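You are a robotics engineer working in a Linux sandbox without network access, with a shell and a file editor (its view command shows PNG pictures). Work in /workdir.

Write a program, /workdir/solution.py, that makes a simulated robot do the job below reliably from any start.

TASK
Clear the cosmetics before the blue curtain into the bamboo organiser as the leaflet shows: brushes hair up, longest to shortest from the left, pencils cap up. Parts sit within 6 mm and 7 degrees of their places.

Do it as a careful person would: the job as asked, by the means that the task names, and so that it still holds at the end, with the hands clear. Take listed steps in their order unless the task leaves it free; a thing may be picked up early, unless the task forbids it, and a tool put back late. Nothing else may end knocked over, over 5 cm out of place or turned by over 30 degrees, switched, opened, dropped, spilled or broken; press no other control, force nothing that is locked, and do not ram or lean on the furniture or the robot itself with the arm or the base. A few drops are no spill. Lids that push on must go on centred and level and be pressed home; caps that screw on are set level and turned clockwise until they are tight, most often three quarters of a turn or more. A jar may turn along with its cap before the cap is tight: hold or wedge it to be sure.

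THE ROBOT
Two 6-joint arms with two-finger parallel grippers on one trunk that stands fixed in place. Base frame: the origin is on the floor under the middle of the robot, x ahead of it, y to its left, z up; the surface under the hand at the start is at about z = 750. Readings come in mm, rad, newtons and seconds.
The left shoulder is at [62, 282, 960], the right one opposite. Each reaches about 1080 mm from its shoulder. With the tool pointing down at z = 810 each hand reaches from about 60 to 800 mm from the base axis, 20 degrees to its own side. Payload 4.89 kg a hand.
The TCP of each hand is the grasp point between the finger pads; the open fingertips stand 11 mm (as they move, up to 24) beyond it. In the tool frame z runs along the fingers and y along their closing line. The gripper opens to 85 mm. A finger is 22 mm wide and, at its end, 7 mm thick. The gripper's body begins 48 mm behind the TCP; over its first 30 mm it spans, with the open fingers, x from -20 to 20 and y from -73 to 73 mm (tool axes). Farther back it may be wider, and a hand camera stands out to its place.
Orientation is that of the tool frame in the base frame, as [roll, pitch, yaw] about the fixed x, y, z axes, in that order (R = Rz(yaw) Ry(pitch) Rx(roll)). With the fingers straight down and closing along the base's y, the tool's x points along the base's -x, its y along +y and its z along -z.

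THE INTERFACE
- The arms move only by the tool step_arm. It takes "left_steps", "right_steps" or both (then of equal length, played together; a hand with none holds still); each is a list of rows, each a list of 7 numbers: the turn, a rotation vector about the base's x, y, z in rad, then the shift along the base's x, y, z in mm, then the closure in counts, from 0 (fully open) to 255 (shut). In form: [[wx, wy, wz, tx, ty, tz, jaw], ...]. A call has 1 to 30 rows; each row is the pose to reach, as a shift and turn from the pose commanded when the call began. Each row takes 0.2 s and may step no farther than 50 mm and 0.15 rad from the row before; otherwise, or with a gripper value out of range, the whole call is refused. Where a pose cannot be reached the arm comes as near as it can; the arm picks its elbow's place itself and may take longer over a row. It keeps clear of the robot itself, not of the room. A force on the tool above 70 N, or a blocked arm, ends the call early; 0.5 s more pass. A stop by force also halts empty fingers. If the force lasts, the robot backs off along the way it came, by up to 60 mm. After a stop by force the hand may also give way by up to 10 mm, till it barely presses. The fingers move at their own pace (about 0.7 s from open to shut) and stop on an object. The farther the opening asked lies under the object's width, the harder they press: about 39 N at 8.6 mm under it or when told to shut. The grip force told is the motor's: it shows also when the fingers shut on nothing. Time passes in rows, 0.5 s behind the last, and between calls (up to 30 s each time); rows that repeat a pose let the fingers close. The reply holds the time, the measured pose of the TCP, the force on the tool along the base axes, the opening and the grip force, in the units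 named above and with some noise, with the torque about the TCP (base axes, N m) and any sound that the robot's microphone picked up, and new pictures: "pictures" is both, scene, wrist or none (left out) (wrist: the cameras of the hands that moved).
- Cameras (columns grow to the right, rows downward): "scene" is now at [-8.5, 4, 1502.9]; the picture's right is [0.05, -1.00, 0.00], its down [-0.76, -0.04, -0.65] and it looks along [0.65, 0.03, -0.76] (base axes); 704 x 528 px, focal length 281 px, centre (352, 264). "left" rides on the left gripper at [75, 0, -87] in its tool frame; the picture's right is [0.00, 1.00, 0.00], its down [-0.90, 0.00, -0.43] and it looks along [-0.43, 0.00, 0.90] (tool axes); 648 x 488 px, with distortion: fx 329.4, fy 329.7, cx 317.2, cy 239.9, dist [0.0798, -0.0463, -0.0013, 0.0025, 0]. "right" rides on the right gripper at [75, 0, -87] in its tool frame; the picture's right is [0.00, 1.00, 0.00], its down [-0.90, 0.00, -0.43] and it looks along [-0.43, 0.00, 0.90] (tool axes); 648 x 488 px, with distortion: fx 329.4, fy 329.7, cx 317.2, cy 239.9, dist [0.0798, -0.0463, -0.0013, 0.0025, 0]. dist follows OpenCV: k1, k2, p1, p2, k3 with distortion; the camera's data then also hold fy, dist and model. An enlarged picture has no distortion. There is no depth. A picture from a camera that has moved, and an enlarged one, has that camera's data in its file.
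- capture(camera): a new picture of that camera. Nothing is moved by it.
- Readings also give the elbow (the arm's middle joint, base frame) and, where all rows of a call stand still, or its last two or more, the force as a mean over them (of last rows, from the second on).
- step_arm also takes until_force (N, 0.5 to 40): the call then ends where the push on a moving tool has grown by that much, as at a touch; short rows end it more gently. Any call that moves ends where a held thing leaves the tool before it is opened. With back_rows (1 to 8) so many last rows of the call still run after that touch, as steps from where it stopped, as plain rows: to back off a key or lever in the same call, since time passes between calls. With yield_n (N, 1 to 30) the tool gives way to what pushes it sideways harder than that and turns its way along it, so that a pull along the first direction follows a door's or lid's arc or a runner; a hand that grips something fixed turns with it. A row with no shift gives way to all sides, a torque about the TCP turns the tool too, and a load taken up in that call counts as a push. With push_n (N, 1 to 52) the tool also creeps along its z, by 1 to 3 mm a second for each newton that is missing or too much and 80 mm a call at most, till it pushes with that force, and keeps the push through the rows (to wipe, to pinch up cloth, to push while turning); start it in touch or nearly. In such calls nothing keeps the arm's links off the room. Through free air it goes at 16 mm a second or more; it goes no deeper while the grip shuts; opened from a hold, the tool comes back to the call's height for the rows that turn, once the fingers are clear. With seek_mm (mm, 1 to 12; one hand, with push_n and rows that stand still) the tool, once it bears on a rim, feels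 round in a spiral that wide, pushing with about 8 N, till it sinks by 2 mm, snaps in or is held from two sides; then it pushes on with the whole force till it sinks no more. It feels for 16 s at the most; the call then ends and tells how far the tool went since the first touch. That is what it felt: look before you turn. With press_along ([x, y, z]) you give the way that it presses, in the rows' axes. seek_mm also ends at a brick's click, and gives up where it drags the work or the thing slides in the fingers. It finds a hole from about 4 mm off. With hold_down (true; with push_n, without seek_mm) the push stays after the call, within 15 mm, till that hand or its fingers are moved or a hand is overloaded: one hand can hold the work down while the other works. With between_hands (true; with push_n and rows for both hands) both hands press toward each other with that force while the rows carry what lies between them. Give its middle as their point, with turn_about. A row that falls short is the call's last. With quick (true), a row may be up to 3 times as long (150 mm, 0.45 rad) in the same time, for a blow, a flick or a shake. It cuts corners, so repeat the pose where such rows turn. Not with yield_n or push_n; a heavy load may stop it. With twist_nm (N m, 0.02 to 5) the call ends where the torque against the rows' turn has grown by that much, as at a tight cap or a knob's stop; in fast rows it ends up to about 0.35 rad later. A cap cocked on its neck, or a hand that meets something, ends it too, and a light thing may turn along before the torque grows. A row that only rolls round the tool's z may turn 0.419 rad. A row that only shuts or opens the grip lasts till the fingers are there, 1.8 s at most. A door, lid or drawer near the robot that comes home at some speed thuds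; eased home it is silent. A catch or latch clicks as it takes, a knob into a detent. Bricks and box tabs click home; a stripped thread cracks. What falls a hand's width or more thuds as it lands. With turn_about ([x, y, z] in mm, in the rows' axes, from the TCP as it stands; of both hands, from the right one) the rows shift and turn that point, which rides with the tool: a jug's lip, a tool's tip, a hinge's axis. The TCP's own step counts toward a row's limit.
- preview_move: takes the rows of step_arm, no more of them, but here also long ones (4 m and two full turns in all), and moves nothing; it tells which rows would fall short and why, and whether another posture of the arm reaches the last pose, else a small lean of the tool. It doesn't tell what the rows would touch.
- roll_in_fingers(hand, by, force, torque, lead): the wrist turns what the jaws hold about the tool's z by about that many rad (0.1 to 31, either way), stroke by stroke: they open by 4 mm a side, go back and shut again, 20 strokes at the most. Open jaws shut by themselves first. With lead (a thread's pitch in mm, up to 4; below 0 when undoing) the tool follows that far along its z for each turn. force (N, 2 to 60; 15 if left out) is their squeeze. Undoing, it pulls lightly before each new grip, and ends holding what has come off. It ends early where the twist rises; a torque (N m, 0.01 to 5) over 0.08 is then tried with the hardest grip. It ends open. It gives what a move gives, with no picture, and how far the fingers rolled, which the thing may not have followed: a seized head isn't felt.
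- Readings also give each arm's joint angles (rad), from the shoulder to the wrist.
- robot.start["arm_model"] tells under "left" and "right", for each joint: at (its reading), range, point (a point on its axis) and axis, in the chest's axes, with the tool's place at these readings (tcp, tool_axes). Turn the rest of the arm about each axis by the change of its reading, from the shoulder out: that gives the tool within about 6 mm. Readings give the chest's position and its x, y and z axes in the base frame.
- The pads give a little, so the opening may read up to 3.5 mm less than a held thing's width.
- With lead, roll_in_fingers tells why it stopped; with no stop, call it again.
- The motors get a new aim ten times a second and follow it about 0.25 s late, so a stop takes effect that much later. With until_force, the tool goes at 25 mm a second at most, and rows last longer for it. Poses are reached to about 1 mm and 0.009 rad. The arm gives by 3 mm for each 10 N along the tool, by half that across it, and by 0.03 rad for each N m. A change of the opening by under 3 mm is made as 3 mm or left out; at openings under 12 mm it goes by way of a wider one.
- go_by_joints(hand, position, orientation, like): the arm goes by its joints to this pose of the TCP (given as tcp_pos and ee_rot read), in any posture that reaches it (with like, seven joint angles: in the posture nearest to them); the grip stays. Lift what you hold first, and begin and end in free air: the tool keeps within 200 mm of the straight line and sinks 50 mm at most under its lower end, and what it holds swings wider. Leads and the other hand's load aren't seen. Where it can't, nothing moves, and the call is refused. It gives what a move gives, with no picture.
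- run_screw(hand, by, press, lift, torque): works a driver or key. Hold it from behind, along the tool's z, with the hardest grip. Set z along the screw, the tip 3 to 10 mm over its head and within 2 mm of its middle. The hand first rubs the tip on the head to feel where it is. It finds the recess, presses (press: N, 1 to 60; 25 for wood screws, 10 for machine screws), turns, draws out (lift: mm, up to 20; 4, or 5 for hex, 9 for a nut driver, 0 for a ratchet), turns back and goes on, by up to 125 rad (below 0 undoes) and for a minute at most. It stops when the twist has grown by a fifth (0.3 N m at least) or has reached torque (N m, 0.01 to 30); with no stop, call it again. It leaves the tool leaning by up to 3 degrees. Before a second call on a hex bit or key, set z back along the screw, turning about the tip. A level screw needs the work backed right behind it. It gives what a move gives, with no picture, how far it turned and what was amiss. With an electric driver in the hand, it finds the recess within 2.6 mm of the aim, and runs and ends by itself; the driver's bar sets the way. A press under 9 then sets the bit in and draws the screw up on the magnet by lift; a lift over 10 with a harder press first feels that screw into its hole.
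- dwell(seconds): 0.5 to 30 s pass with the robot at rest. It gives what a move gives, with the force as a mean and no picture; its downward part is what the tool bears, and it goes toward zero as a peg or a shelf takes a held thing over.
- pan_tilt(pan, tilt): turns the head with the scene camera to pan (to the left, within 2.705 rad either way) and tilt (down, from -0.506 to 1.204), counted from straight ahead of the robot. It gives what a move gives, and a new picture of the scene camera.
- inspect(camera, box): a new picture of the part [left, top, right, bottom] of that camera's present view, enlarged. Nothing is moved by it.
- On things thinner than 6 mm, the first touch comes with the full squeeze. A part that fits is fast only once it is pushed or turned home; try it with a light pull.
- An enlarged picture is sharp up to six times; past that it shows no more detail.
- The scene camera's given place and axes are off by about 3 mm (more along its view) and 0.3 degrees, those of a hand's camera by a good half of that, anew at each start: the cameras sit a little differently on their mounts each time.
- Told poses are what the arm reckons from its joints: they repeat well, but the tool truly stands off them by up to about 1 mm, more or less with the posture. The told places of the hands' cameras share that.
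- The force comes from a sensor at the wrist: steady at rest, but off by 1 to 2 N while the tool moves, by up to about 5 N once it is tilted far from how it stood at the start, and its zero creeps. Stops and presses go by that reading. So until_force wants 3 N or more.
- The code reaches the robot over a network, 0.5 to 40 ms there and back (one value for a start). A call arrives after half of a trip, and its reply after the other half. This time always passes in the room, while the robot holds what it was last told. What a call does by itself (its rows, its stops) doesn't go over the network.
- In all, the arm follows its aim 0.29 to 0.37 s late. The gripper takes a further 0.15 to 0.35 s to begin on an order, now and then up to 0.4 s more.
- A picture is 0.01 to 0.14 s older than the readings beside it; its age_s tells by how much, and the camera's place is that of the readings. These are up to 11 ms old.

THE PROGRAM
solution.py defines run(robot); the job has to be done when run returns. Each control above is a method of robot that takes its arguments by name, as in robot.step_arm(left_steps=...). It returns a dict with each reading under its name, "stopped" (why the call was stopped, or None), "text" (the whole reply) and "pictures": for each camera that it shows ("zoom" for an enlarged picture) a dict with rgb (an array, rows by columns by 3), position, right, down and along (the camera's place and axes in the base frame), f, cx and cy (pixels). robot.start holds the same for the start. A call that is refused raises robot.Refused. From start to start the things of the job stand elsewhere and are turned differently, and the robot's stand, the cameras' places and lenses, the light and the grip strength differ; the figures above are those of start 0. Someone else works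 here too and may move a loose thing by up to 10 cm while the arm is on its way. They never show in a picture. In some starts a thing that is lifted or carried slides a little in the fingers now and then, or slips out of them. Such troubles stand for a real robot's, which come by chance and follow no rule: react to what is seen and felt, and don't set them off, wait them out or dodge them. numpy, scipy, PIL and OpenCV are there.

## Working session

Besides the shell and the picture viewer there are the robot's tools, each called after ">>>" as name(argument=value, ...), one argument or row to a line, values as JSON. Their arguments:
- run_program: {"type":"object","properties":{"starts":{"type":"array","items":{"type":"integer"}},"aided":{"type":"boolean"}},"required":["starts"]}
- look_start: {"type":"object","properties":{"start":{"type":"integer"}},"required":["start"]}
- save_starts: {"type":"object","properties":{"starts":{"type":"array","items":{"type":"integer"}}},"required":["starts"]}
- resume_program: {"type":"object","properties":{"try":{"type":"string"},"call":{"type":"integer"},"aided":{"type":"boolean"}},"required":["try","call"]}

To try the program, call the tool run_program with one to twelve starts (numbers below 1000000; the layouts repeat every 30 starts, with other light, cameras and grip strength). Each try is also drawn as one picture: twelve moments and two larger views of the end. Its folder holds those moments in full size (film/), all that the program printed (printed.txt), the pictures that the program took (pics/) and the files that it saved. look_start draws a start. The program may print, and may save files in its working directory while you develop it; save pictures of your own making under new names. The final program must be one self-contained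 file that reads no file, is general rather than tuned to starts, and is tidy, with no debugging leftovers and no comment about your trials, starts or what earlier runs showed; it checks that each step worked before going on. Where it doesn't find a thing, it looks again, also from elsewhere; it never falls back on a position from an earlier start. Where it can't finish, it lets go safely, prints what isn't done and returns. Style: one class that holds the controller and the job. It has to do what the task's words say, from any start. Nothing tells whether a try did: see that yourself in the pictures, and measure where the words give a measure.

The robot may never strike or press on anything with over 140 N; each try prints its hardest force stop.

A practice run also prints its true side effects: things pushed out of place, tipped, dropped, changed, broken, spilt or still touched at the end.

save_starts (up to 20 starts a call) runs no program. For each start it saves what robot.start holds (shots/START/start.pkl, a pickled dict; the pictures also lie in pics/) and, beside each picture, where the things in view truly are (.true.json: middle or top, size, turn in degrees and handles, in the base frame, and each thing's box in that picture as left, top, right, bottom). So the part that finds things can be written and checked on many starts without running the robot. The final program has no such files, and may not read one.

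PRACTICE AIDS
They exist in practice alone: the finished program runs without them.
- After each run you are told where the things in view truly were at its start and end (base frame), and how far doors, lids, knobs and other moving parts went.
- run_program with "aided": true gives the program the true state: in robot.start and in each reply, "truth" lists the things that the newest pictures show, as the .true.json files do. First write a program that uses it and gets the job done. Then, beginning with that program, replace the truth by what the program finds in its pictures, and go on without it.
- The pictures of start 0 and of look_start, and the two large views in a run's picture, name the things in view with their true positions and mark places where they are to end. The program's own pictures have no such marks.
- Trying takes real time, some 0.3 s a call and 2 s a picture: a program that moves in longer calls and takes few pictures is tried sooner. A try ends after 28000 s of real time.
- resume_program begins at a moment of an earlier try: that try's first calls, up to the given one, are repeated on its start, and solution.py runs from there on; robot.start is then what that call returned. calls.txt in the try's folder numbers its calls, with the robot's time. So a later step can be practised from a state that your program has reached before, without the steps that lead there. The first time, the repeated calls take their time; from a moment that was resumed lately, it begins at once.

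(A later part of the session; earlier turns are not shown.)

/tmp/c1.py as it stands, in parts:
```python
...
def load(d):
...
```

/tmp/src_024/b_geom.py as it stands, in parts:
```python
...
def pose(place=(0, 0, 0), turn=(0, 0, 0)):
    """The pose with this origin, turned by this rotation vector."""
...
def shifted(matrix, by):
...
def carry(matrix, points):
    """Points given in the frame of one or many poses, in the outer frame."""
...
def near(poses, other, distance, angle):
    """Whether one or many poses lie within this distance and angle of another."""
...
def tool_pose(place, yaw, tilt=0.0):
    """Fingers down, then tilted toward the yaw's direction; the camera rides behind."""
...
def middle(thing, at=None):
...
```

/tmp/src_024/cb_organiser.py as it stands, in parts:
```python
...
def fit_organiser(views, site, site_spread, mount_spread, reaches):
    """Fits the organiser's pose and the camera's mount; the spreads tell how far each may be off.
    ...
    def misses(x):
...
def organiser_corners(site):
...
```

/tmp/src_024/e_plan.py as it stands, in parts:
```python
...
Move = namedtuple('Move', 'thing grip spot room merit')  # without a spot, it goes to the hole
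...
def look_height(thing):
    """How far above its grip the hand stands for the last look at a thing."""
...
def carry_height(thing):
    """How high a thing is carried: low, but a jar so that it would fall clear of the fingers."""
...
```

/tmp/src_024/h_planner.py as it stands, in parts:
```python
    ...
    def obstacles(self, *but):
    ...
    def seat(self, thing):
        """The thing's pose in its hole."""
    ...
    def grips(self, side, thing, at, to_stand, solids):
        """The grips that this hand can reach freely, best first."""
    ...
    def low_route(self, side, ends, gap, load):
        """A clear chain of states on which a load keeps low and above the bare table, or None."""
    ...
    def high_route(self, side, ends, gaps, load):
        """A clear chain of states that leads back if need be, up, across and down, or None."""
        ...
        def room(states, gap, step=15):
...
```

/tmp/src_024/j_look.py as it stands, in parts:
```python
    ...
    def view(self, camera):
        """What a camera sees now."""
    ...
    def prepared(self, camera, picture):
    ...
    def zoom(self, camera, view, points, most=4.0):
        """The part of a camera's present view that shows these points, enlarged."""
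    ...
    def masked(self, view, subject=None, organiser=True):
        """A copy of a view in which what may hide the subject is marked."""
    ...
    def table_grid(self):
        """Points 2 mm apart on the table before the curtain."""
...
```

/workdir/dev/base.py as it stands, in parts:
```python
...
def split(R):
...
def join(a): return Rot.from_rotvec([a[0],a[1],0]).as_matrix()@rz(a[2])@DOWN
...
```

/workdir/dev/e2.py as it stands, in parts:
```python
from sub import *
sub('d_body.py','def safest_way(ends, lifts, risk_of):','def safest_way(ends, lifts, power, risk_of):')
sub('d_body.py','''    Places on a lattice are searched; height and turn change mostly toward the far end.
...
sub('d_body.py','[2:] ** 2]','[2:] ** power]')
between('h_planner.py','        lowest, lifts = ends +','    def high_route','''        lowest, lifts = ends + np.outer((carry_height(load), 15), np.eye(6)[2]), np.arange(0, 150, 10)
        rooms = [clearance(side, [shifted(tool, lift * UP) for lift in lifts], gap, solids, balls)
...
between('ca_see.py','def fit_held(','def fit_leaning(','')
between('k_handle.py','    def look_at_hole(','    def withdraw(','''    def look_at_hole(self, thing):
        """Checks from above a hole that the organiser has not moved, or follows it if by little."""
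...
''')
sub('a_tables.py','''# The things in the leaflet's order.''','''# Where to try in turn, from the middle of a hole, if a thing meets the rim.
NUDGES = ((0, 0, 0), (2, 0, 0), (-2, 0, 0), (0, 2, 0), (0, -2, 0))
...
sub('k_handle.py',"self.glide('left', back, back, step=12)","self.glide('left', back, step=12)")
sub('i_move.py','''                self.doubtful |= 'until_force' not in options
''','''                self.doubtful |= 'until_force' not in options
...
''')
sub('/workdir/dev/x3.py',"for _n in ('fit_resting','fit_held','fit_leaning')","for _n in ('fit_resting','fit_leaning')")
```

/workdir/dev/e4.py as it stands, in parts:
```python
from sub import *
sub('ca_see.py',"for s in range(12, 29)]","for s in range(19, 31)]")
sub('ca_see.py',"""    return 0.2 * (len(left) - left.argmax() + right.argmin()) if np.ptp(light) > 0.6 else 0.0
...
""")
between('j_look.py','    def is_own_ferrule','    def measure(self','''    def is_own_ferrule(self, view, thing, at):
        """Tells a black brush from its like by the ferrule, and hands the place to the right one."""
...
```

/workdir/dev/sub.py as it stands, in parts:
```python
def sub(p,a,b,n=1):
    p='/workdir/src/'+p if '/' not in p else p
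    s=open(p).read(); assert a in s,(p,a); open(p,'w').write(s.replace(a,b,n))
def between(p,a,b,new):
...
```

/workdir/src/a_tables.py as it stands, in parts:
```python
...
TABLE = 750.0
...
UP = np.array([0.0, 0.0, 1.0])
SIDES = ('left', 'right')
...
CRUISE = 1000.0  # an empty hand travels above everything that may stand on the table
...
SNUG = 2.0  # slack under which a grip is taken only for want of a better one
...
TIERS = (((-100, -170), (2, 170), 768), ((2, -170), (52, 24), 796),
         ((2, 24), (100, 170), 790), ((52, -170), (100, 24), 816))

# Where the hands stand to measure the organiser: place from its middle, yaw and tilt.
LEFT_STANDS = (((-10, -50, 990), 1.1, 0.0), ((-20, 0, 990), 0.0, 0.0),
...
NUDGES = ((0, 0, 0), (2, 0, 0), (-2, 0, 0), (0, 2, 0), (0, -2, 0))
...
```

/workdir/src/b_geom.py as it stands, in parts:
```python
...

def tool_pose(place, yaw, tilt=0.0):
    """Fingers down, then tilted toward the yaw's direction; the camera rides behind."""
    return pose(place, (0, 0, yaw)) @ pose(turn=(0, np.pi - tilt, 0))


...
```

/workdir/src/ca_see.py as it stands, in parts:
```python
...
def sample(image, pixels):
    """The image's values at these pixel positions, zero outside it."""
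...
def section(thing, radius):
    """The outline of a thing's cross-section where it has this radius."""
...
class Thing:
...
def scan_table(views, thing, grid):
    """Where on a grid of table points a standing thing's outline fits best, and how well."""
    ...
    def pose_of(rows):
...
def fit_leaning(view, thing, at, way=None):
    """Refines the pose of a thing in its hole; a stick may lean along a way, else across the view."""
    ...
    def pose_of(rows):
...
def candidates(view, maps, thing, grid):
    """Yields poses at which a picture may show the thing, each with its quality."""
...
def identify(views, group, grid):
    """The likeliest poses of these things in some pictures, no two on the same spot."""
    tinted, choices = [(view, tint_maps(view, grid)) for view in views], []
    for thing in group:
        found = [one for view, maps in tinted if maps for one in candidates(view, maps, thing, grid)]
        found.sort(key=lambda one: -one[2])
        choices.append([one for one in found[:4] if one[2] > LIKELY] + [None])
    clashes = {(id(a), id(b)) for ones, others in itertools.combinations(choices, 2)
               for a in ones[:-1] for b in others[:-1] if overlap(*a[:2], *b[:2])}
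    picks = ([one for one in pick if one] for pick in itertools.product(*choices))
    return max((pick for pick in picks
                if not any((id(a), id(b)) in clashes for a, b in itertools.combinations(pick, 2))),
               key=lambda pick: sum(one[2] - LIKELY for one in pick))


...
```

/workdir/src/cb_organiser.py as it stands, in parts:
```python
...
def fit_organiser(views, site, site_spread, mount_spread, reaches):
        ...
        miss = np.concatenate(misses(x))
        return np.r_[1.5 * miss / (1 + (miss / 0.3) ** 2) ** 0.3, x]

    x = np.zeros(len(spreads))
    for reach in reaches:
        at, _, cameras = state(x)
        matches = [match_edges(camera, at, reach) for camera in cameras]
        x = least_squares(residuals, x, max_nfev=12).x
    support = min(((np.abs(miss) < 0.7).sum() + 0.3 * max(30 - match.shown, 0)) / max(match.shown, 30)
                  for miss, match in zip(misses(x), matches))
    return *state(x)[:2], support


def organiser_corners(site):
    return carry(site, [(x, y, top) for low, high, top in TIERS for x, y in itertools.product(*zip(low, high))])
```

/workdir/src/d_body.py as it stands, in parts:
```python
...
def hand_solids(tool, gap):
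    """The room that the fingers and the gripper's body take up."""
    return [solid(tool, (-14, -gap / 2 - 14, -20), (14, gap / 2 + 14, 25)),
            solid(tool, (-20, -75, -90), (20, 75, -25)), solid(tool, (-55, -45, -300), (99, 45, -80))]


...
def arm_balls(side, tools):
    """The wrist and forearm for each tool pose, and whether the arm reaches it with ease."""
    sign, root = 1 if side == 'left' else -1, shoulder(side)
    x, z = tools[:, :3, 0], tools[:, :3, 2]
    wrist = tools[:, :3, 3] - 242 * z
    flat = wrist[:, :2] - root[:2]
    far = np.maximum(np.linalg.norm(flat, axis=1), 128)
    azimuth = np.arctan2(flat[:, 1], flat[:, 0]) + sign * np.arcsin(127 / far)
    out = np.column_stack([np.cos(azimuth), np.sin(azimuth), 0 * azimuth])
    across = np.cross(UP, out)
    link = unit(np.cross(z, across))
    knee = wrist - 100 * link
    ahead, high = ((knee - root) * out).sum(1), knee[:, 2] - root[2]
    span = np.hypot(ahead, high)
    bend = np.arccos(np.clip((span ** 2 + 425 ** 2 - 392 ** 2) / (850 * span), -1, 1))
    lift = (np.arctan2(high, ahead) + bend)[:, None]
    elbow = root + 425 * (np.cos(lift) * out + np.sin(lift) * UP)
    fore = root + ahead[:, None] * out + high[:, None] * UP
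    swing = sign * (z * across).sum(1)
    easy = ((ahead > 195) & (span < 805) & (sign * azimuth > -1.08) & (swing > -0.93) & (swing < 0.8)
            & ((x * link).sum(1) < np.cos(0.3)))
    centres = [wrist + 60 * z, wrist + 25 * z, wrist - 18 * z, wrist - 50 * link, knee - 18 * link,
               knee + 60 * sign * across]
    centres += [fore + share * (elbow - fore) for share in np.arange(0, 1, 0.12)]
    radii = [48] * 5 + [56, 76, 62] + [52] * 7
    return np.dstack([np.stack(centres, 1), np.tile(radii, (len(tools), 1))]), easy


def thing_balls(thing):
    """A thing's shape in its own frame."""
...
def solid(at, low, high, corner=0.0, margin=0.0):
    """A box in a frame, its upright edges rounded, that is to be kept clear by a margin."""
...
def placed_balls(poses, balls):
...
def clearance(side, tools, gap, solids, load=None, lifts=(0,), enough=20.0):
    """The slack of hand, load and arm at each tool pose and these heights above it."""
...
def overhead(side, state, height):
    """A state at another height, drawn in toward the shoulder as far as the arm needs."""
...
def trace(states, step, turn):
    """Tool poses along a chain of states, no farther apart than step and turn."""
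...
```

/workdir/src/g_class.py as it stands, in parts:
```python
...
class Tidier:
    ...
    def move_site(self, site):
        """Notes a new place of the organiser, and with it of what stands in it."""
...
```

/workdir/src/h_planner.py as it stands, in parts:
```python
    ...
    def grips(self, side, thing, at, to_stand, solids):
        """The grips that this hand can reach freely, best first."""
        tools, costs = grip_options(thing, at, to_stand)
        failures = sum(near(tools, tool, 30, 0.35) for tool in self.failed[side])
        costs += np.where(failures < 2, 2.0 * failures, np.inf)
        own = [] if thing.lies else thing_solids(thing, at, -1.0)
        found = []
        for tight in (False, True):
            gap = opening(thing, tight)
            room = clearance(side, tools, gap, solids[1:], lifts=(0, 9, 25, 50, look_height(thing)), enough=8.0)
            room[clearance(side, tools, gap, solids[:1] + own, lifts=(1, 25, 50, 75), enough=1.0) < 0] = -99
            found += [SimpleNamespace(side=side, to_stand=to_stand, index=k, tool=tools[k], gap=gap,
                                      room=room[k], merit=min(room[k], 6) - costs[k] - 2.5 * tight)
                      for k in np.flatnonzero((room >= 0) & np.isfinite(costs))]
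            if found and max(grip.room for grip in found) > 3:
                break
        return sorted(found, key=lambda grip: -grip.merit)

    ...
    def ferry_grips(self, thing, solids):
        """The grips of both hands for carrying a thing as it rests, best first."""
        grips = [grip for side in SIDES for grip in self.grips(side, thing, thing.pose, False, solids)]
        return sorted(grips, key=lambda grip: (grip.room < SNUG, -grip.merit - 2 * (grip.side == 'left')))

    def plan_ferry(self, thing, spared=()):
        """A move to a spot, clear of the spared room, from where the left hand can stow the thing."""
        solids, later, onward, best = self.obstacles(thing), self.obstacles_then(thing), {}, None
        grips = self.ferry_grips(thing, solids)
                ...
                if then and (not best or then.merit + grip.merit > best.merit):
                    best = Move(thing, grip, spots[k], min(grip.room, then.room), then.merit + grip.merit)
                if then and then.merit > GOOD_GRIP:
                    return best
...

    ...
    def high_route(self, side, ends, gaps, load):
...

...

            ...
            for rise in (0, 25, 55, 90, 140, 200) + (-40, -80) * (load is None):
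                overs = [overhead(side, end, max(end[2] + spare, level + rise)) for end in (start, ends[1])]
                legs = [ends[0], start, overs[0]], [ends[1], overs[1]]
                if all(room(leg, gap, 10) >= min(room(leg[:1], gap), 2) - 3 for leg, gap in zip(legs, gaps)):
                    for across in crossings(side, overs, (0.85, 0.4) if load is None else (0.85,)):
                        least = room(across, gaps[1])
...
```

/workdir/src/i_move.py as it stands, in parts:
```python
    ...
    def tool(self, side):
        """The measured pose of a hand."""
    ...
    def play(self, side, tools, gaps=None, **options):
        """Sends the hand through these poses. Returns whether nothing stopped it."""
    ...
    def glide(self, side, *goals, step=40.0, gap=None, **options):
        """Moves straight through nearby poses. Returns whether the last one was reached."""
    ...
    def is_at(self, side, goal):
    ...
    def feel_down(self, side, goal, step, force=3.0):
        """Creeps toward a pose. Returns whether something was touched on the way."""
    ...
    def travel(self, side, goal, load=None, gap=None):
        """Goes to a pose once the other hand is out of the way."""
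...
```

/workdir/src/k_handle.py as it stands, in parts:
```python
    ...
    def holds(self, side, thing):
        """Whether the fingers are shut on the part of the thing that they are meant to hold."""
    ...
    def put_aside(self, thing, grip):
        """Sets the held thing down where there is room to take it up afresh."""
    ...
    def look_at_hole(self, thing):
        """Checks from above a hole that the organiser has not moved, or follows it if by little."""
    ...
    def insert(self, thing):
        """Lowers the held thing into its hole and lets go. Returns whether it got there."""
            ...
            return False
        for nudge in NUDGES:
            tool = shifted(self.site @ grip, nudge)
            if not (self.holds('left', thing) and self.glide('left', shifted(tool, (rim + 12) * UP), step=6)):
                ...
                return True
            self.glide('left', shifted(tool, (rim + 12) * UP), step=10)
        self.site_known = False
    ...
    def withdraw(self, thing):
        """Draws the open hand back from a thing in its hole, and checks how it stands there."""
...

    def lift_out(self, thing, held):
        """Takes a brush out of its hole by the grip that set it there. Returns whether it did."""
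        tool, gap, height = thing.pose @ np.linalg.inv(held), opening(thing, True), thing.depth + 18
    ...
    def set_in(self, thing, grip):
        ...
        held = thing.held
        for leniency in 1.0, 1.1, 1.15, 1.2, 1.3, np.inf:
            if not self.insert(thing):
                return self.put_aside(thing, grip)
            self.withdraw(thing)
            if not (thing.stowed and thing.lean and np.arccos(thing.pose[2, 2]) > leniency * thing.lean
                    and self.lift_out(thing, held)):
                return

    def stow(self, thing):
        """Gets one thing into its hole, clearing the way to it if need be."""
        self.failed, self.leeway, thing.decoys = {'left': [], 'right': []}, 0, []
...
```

```bash
cd /workdir; cat > /tmp/e3.py <<'E'
R={
'ca_see.py':{
69:'''size = int(view.fx * radius / depth) + 2
cv2.circle(view.free, (int(pixel[0]), int(pixel[1])), size, 0, -1)''',
113:'''lowest = thing.depth if thing.stowed else -1
seen = (points[:, 2] > lowest) & (points[:, 2] < thing.firm + 0.1)''',
147:'''distance = np.linalg.norm(middle(thing, pose_of(best[None])[0]) - view.eye)
step = max(1.3 * distance / view.fx, 0.55)''',
149:'''rounds += [(np.minimum(reach, step), step / 2), (np.minimum(reach, step / 3), step / 6)]
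for spans, step in rounds:''',
192:'''beyond = np.maximum(low - features, features - high).clip(0)
maps[tint] = (1 - beyond / softness).clip(0).prod(2)''',
255:'''soft = {tint: cv2.GaussianBlur(maps[tint] * view.free, (0, 0), 1) for tint in groups}
plans = {tint: np.pad(sample(soft[tint], pixels), 60) for tint in groups}''',256:None,
362:'"""Refines the pose of a thing in its hole; a stick leans along a way, or across the view."""',
406:'''found = [one for view, maps in tinted if maps
         for one in candidates(view, maps, thing, grid)]'''},
'cb_organiser.py':{
13:'''around = [(x, y, z) for x, z in ((-110, TABLE), (114, 816)) for y in range(-160, 161, 20)]
around += [(x, y, TABLE + 20 * (y > 0)) for x in range(-90, 1, 10) for y in (-182, 182)]''',14:None,
35:'''count = int(high[1 - axis] - low[1 - axis]) // 6
line = np.linspace((*low, top), (*high, top), count)[1:-1]''',
59:'''mm_per_pixel = np.linalg.norm(lines[:, 30] - view.eye, axis=1) / view.fx
across = along[:, ::-1] * (1, -1) * mm_per_pixel[:, None]''',
92:'''support = min(((np.abs(miss) < 0.7).sum() + 0.3 * max(30 - match.shown, 0))
              / max(match.shown, 30) for miss, match in zip(misses(x), matches))''',93:None,
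98:'''return carry(site, [(x, y, top) for low, high, top in TIERS
                    for x, y in itertools.product(*zip(low, high))])'''},
'd_body.py':{
15:'''count = int((b - a - 2 * inset) / radius / 1.5 + 1.9)
rows.append(np.linspace(a + inset, b - inset, count))''',
37:'''solid(tool, (-20, -75, -90), (20, 75, -25)),
solid(tool, (-55, -45, -300), (99, 45, -80))]''',
63:'''easy = ((ahead > 195) & (span < 805) & (sign * azimuth > -1.08)
        & (swing > -0.93) & (swing < 0.8) & ((x * link).sum(1) < np.cos(0.3)))''',64:None,
78:'''ring = np.zeros((1, 2))
if radius > size:
    ring = section(thing, radius)[::4 if radius > 15 else 6] / radius''',
104:'''bottom, top = low + (high - low) * a, low + (high - low) * b
solids.append(solid(at, (-r, -r, bottom), (r, r, top), corner, margin))''',105:None,
179:'''turns = Rotation.from_euler('ZYX', states[:, 3:] * (1, -1, 1))
tools[:, :3, :3] = turns.as_matrix() * (-1, 1, -1)'''},
'e_plan.py':{
56:'''corner = 11 * abs(np.sin(tilt)) + 15 * abs(roll)  # the fingertips' lowest point'''},
'h_planner.py':{
26:'''room = clearance(side, tools, gap, solids[1:],
                 lifts=(0, 9, 25, 50, look_height(thing)), enough=8.0)''',
27:'''below = clearance(side, tools, gap, solids[:1] + own, lifts=(1, 25, 50, 75), enough=1.0)
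room[below < 0] = -99''',
81:'''grips = [grip for side in SIDES
         for grip in self.grips(side, thing, thing.pose, False, solids)]''',
82:'''grips.sort(key=lambda grip: (grip.room < SNUG, -grip.merit - 2 * (grip.side == 'left')))
return grips''',
85:'"""A move to a spot, off the spared room, from where the left hand can stow the thing."""',
92:'''telling = spots[k] if thing.lies or thing.turns else spots[k][:, 3]
key = np.round(telling, 2).tobytes()''',
97:'''best = Move(thing, grip, spots[k], min(grip.room, then.room),
            then.merit + grip.merit)''',
114:'"""Yields the least groups of neighbours that keep the hand off a thing, with grips."""',
165:'''lowest = ends + np.outer((carry_height(load), 15), np.eye(6)[2])
lifts = np.arange(0, 150, 10)''',
177:'''solids = self.obstacles(load)
balls = load and placed_balls(load.held[None], thing_balls(load))[0]''',
186:'''overs = [overhead(side, end, max(end[2] + spare, level + rise))
         for end in (start, ends[1])]''',
188:'''if all(room(leg, gap, 10) >= min(room(leg[:1], gap), 2) - 3
       for leg, gap in zip(legs, gaps)):''',
204:'''low = load and self.low_route(side, ends, gaps[0], load)
return low or self.high_route(side, ends, gaps, load)'''},
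'i_move.py':{
40:'''tools = trace(states, step, 0.12)
return self.play(side, tools, gap, **options) and self.is_at(side, goals[-1])'''},
'j_look.py':{
39:'''mosaic = np.vstack([np.hstack(row) for row in rows])
return self.prepared('scene', {**pictures[0], 'rgb': mosaic})''',
58:'''picture = self.robot.pan_tilt(pan=pan, tilt=tilt)['pictures']['scene']
self.head = self.prepared('scene', picture)''',
62:'''self.move_site(fit_organiser([close], site, (9, 9, 0, 0.04), 0, HEAD_REACHES)[0])''',
98:'''close = self.zoom('scene', self.head, organiser_corners(self.site), 6.0)
close = self.masked(close, organiser=False)''',
99:'''self.mount['scene'] += fit_organiser([close], self.site, (0,) * 4, 3.0, HEAD_REACHES)[1]''',
120:'''open_views, grid = [self.masked(view) for view in views], self.table_grid()
finds = [(*scan_table(open_views, thing, grid), thing)''',
139:'''place = point * (1, 1, 0) - short * way + CRUISE * UP
stand = tool_pose(place, np.arctan2(way[1], way[0]) / 2)''',
148:'"""Tells a black brush from its like by the ferrule, and gives the place to its owner."""',
222:'"""Looks at these things\' holes from several stands; a thing that none shows is lost."""',
225:'''stand = tool_pose(carry(self.site, place), yaw, tilt)
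if things and self.travel('left', stand, gap=85):'''},
'k_handle.py':{
29:'''if thing.tall and thing.measured:  # a look from the side can only confirm the place''',
40:'''as_planned = near(tool, grip.tool, 10, 0.17) and room > -0.5 and not self.doubtful
return tool if as_planned else None''',
81:'''above = shifted(spot @ np.linalg.inv(thing.held), 20 * UP)
there = there or self.travel(side, above, thing)''',
116:'''above = shifted(tool, (rim + 18) * UP)
if not (self.travel('left', above, thing) and self.look_at_hole(thing)):''',
120:'''above = shifted(tool, (rim + 12) * UP)
if not (self.holds('left', thing) and self.glide('left', above, step=6)):''',
122:'''for height, step, force in stages:''',
141:'''aside = self.masked(aside, thing)
at, score, _ = fit_leaning(aside, thing, thing.pose, foot - front.eye)''',
146:'''turned_well = thing.stowed and thing.pose[:3, 0] @ self.seat(thing)[:3, 0] > np.cos(0.07)
thing.stowed = turned_well''',
169:'''leans = thing.stowed and thing.lean and thing.pose[2, 2] < np.cos(leniency * thing.lean)
if not (leans and self.lift_out(thing, held)):''',170:None,
199:'''tool = self.tool(side)
self.feel_down(side, shifted(tool, (TABLE - tool[2, 3]) * UP), 2.0)'''}}
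for f,d in R.items():
    p='/workdir/src/'+f; L=open(p).read().split('\n')
    for n in sorted(d,reverse=True):
        ind=L[n-1][:len(L[n-1])-len(L[n-1].lstrip())]
        L[n-1:n]=[] if d[n] is None else [ind+l for l in d[n].split('\n')]
    open(p,'w').write('\n'.join(L))
import sys; sys.path.insert(0,'/workdir/dev')
from sub import *
sub('a_tables.py',"# Where the hands stand to measure","# How far from the organiser's edges the head's picture is searched, in one round after the other.\nHEAD_REACHES = (12, 8, 6, 4, 3, 2)\n\n# Where the hands stand to measure")
sub('k_handle.py',"        for nudge in NUDGES:\n","        stages = (rim - 6, 1.2, 4.0), (min(rim - 7, 7), 4.0, 7.0), (-8, 0.8, 3.0)\n        for nudge in NUDGES:\n")
sub('k_handle.py',"            self.glide('left', shifted(tool, (rim + 12) * UP), step=10)","            self.glide('left', above, step=10)")
between('k_handle.py',"            turned_well = thing.stowed","\n    def lift_out","""            if thing.stowed and thing.pose[:3, 0] @ self.seat(thing)[:3, 0] < np.cos(0.07):
                thing.stowed = False
""")
between('k_handle.py',"        for leniency in 1.0","\n    def stow","""        for leniency in 1.0, 1.1, 1.15, 1.2, 1.3, np.inf:
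            if not self.insert(thing):
                return self.put_aside(thing, grip)
            self.withdraw(thing)
            leans = thing.stowed and thing.lean and tilt_of(thing.pose) > leniency * thing.lean
            if not (leans and self.lift_out(thing, held)):
                return
""")
sub('b_geom.py',"def tool_pose(","def tilt_of(at):\n    return np.arccos(min(at[2, 2], 1.0))\n\n\ndef tool_pose(")
E
python3 /tmp/e3.py; dev/build.sh; cd src; awk 'length>100 {print FILENAME":"FNR":"length": "$0}' *.py | cut -c1-140; sed -n '/def insert/,/def stow/p' k_handle.py; grep -n "rounds" ca_see.py
```

```text
    def insert(self, thing):
        """Lowers the held thing into its hole and lets go. Returns whether it got there."""
        tool, rim = self.seating(thing, thing.held, self.obstacles(thing))[0], thing.depth
        grip = np.linalg.inv(self.site) @ tool
        above = shifted(tool, (rim + 18) * UP)
        if not (self.travel('left', above, thing) and self.look_at_hole(thing)):
            return False
        stages = (rim - 6, 1.2, 4.0), (min(rim - 7, 7), 4.0, 7.0), (-8, 0.8, 3.0)
        for nudge in NUDGES:
            tool = shifted(self.site @ grip, nudge)
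            above = shifted(tool, (rim + 12) * UP)
            if not (self.holds('left', thing) and self.glide('left', above, step=6)):
                return False
            for height, step, force in stages:
                if self.feel_down('left', shifted(tool, height * UP), step, force):
                    break
            if self.height_over('left', tool) < 0.55 * rim and self.holds('left', thing):
                self.let_go('left', thing, opening(thing, True))
                return True
            self.glide('left', above, step=10)
        self.site_known = False
        return False

    def withdraw(self, thing):
        """Draws the open hand back from a thing in its hole, and checks how it stands there."""
        self.glide('left', drawn_back(thing, self.tool('left')), step=12)
        thing.stowed, front, foot = True, self.view('left'), self.seat(thing)[:3, 3]
        place, yaw, tilt = LEAN_STAND
        if not self.stands_in_hole(thing, front):
            self.check_holes([thing])
        elif thing.lean and self.travel('left', tool_pose(foot + place, yaw, tilt)):
            aside = self.zoom('left', self.view('left'), surroundings(thing, thing.pose))
            aside = self.masked(aside, thing)
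            at, score, _ = fit_leaning(aside, thing, thing.pose, foot - front.eye)
            thing.pose = at if score > PRESENT else thing.pose
        if thing.stowed and thing.nozzle:
            thing.measured = False
            self.examine(thing)
            if thing.stowed and thing.pose[:3, 0] @ self.seat(thing)[:3, 0] < np.cos(0.07):
                thing.stowed = False

    def lift_out(self, thing, held):
        """Takes a brush out of its hole by the grip that set it there. Returns whether it did."""
        tool, gap, height = thing.pose @ np.linalg.inv(held), opening(thing, True), thing.depth + 18
        room = clearance('left', tool, gap, self.obstacles(thing), lifts=(0, height / 2, height))[0]
        if room < -1.5 or not self.travel('left', drawn_back(thing, tool), gap=gap):
            return False
        if self.feel_down('left', tool, 4.0, 4.0):
            self.glide('left', drawn_back(thing, tool), step=12)
            return False
        self.set_gap('left', 0)
        thing.held, thing.pose, thing.stowed = held, None, False
        self.glide('left', shifted(tool, height * UP), step=8)
        return True

    def set_in(self, thing, grip):
        """Sets the held thing into its hole, and a brush anew while it comes to lean too far."""
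        held = thing.held
        for leniency in 1.0, 1.1, 1.15, 1.2, 1.3, np.inf:
            if not self.insert(thing):
                return self.put_aside(thing, grip)
            self.withdraw(thing)
            leans = thing.stowed and thing.lean and tilt_of(thing.pose) > leniency * thing.lean
            if not (leans and self.lift_out(thing, held)):
                return

    def stow(self, thing):
151:    rounds = [(np.array(spans), step) for spans in stages]
152:    rounds += [(np.minimum(reach, step), step / 2), (np.minimum(reach, step / 3), step / 6)]
153:    for spans, step in rounds:
```

```bash
cd /workdir; export OMP_NUM_THREADS=1 OPENBLAS_NUM_THREADS=1; cat > /tmp/e4.py <<'E'
import sys; sys.path.insert(0,'/workdir/dev')
from sub import *
sub('k_handle.py',"        stages = (rim - 6","        # Height, step and force for passing the rim, going down the hole, and finding its bottom.\n        stages = (rim - 6")
E
python3 /tmp/e4.py; dev/build.sh dev/x3.py; cat dev/k2.py | head -40; timeout 500 python3 dev/k2.py 2>&1 | tail -15
```

```text
from lib import *
import time
import pickle
FAILS=[]
_r=Tidier.route
def route(s,side,a,b,load=None,gap=None):
    g=s.readings[side+'_grip_width']
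    o=_r(s,side,a,b,(g,gap or g),load); return o
Tidier.route=route
_l=Tidier.low_route
def low(s,side,ends,gap,load):
    t0=time.time(); o=_l(s,side,ends,gap,load); dt=time.time()-t0
    if o is None: FAILS.append(dict(name=load.name,ok=False,dt=dt)); return o
    T=trace(o[1:-1],10,.05); B=placed_balls(T@load.held,thing_balls(load)); sol=s.obstacles(load)
    sh=B.copy(); sh[...,2]=TABLE+48; loose=[p for t in s.loose() if t is not load for p in thing_solids(t,t.pose)]
    FAILS.append(dict(name=load.name,ok=True,dt=dt,way=B[...,:3].mean(1),over=(slack(sh,loose)<0).sum()*10 if loose else 0,edge=B[...,0].mean(1).min()-s.home[0,3]-EDGE,top=(B[...,2]-B[...,3]).min(1).max()-TABLE,
       room=clearance(side,T,gap,sol,placed_balls(load.held[None],thing_balls(load))[0]).min()))
    return o
Tidier.low_route=low
def setup(s):
    T,o=true_things(s)
    class R: start={'left_grip_width':85.,'right_grip_width':85.}
    j=Tidier(R); j.home=pose(o); j.site=pose(o)
    for t in j.things:
        t.pose=T[t.name].pose if t.name in T else resting_pose(t,o[0]+88,o[1]-274,np.radians(-21))
    return j,o
def simulate(j,o,V=False):
    log=[]; t0=time.time(); worst=0; n=0
    home={h:tool_pose(PARKED[h],0) for h in SIDES}; cur=dict(home)
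    for t in j.things:
        for k in range(9):
            t1=time.time(); m=j.next_move(t); worst=max(worst,time.time()-t1)
            if not m: log.append(f'!!{t.name}'); t.pose=j.seat(t); t.stowed=True; break
            th,g,spot=m[:3]; held=np.linalg.inv(g.tool)@th.pose; sol=j.obstacles(th); load=placed_balls(held[None],thing_balls(th))[0]
            tag=''; oth=OTHER[g.side]; n+=1
            if cur[oth] is not home[oth]:
                if j.route(oth,cur[oth],home[oth]) is None: tag+='(NOPARK)'
                cur[oth]=home[oth]
            ab=shifted(g.tool,look_height(th)*UP)
            if j.route(g.side,cur[g.side],ab,gap=85 if clearance(g.side,ab,85,j.obstacles())[0]>3 else g.gap) is None: tag+='(NOWAY)'
15 [563. 417.] 11s/1 n23  | nolane ['lotion pump bottle'] over [] edge 54 dt 0.2
16 [657. 417.] 8s/0 n22 *lotipump~l8 | nolane ['lotion pump bottle'] over [('face cream', 10)] edge 62 dt 0.2
17 [662. 465.] 8s/0 n24  | nolane [] over [('face cream', 30)] edge 60 dt 0.2
18 [562. 265.] 11s/1 n27  | nolane [] over [('eyebrow br', 110), ('lip balm', 110), ('lotion pum', 130)] edge 44 dt 0.1
19 [712. 365.] 9s/0 n25  | nolane ['lotion pump bottle'] over [('face cream', 30)] edge 58 dt 0.2
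20 [562. 365.] 8s/0 n22  | nolane [] over [('face cream', 30)] edge 63 dt 0.2
21 [662. 365.] 10s/0 n25 *lotipump~r8 | nolane ['lip balm', 'toner bottle'] over [] edge 58 dt 0.2
22 [562. 315.] 11s/1 n25  | nolane ['blush brush', 'lotion pump bottle'] over [('eyeliner b', 70), ('lip balm', 110), ('eyeliner p', 80)] edge 52 dt 0.2
23 [662. 365.] 8s/0 n23  | nolane [] over [('face cream', 30)] edge 57 dt 0.2
24 [512. 265.] 11s/1 n25 *facepowd~l8 | nolane [] over [('blush brus', 90), ('eyeliner p', 90), ('eyebrow pe', 30), ('face cream', 30), ('cleansing ', 60)] edge 20 dt 0.2
25 [512. 415.] 10s/1 n24  | nolane ['lotion pump bottle'] over [('blush brus', 120), ('face cream', 30)] edge 60 dt 0.2
26 [712. 315.] 8s/0 n27  | nolane [] over [('face cream', 30)] edge 58 dt 0.1
27 [512. 415.] 10s/1 n23  | nolane [] over [] edge 58 dt 0.2
28 [712. 315.] 11s/0 n27  | nolane [] over [('powder bru', 30), ('lip balm', 100), ('eyebrow pe', 110)] edge 57 dt 0.2
29 [612. 315.] 11s/1 n27  | nolane ['lotion pump bottle'] over [] edge 58 dt 0.2
```

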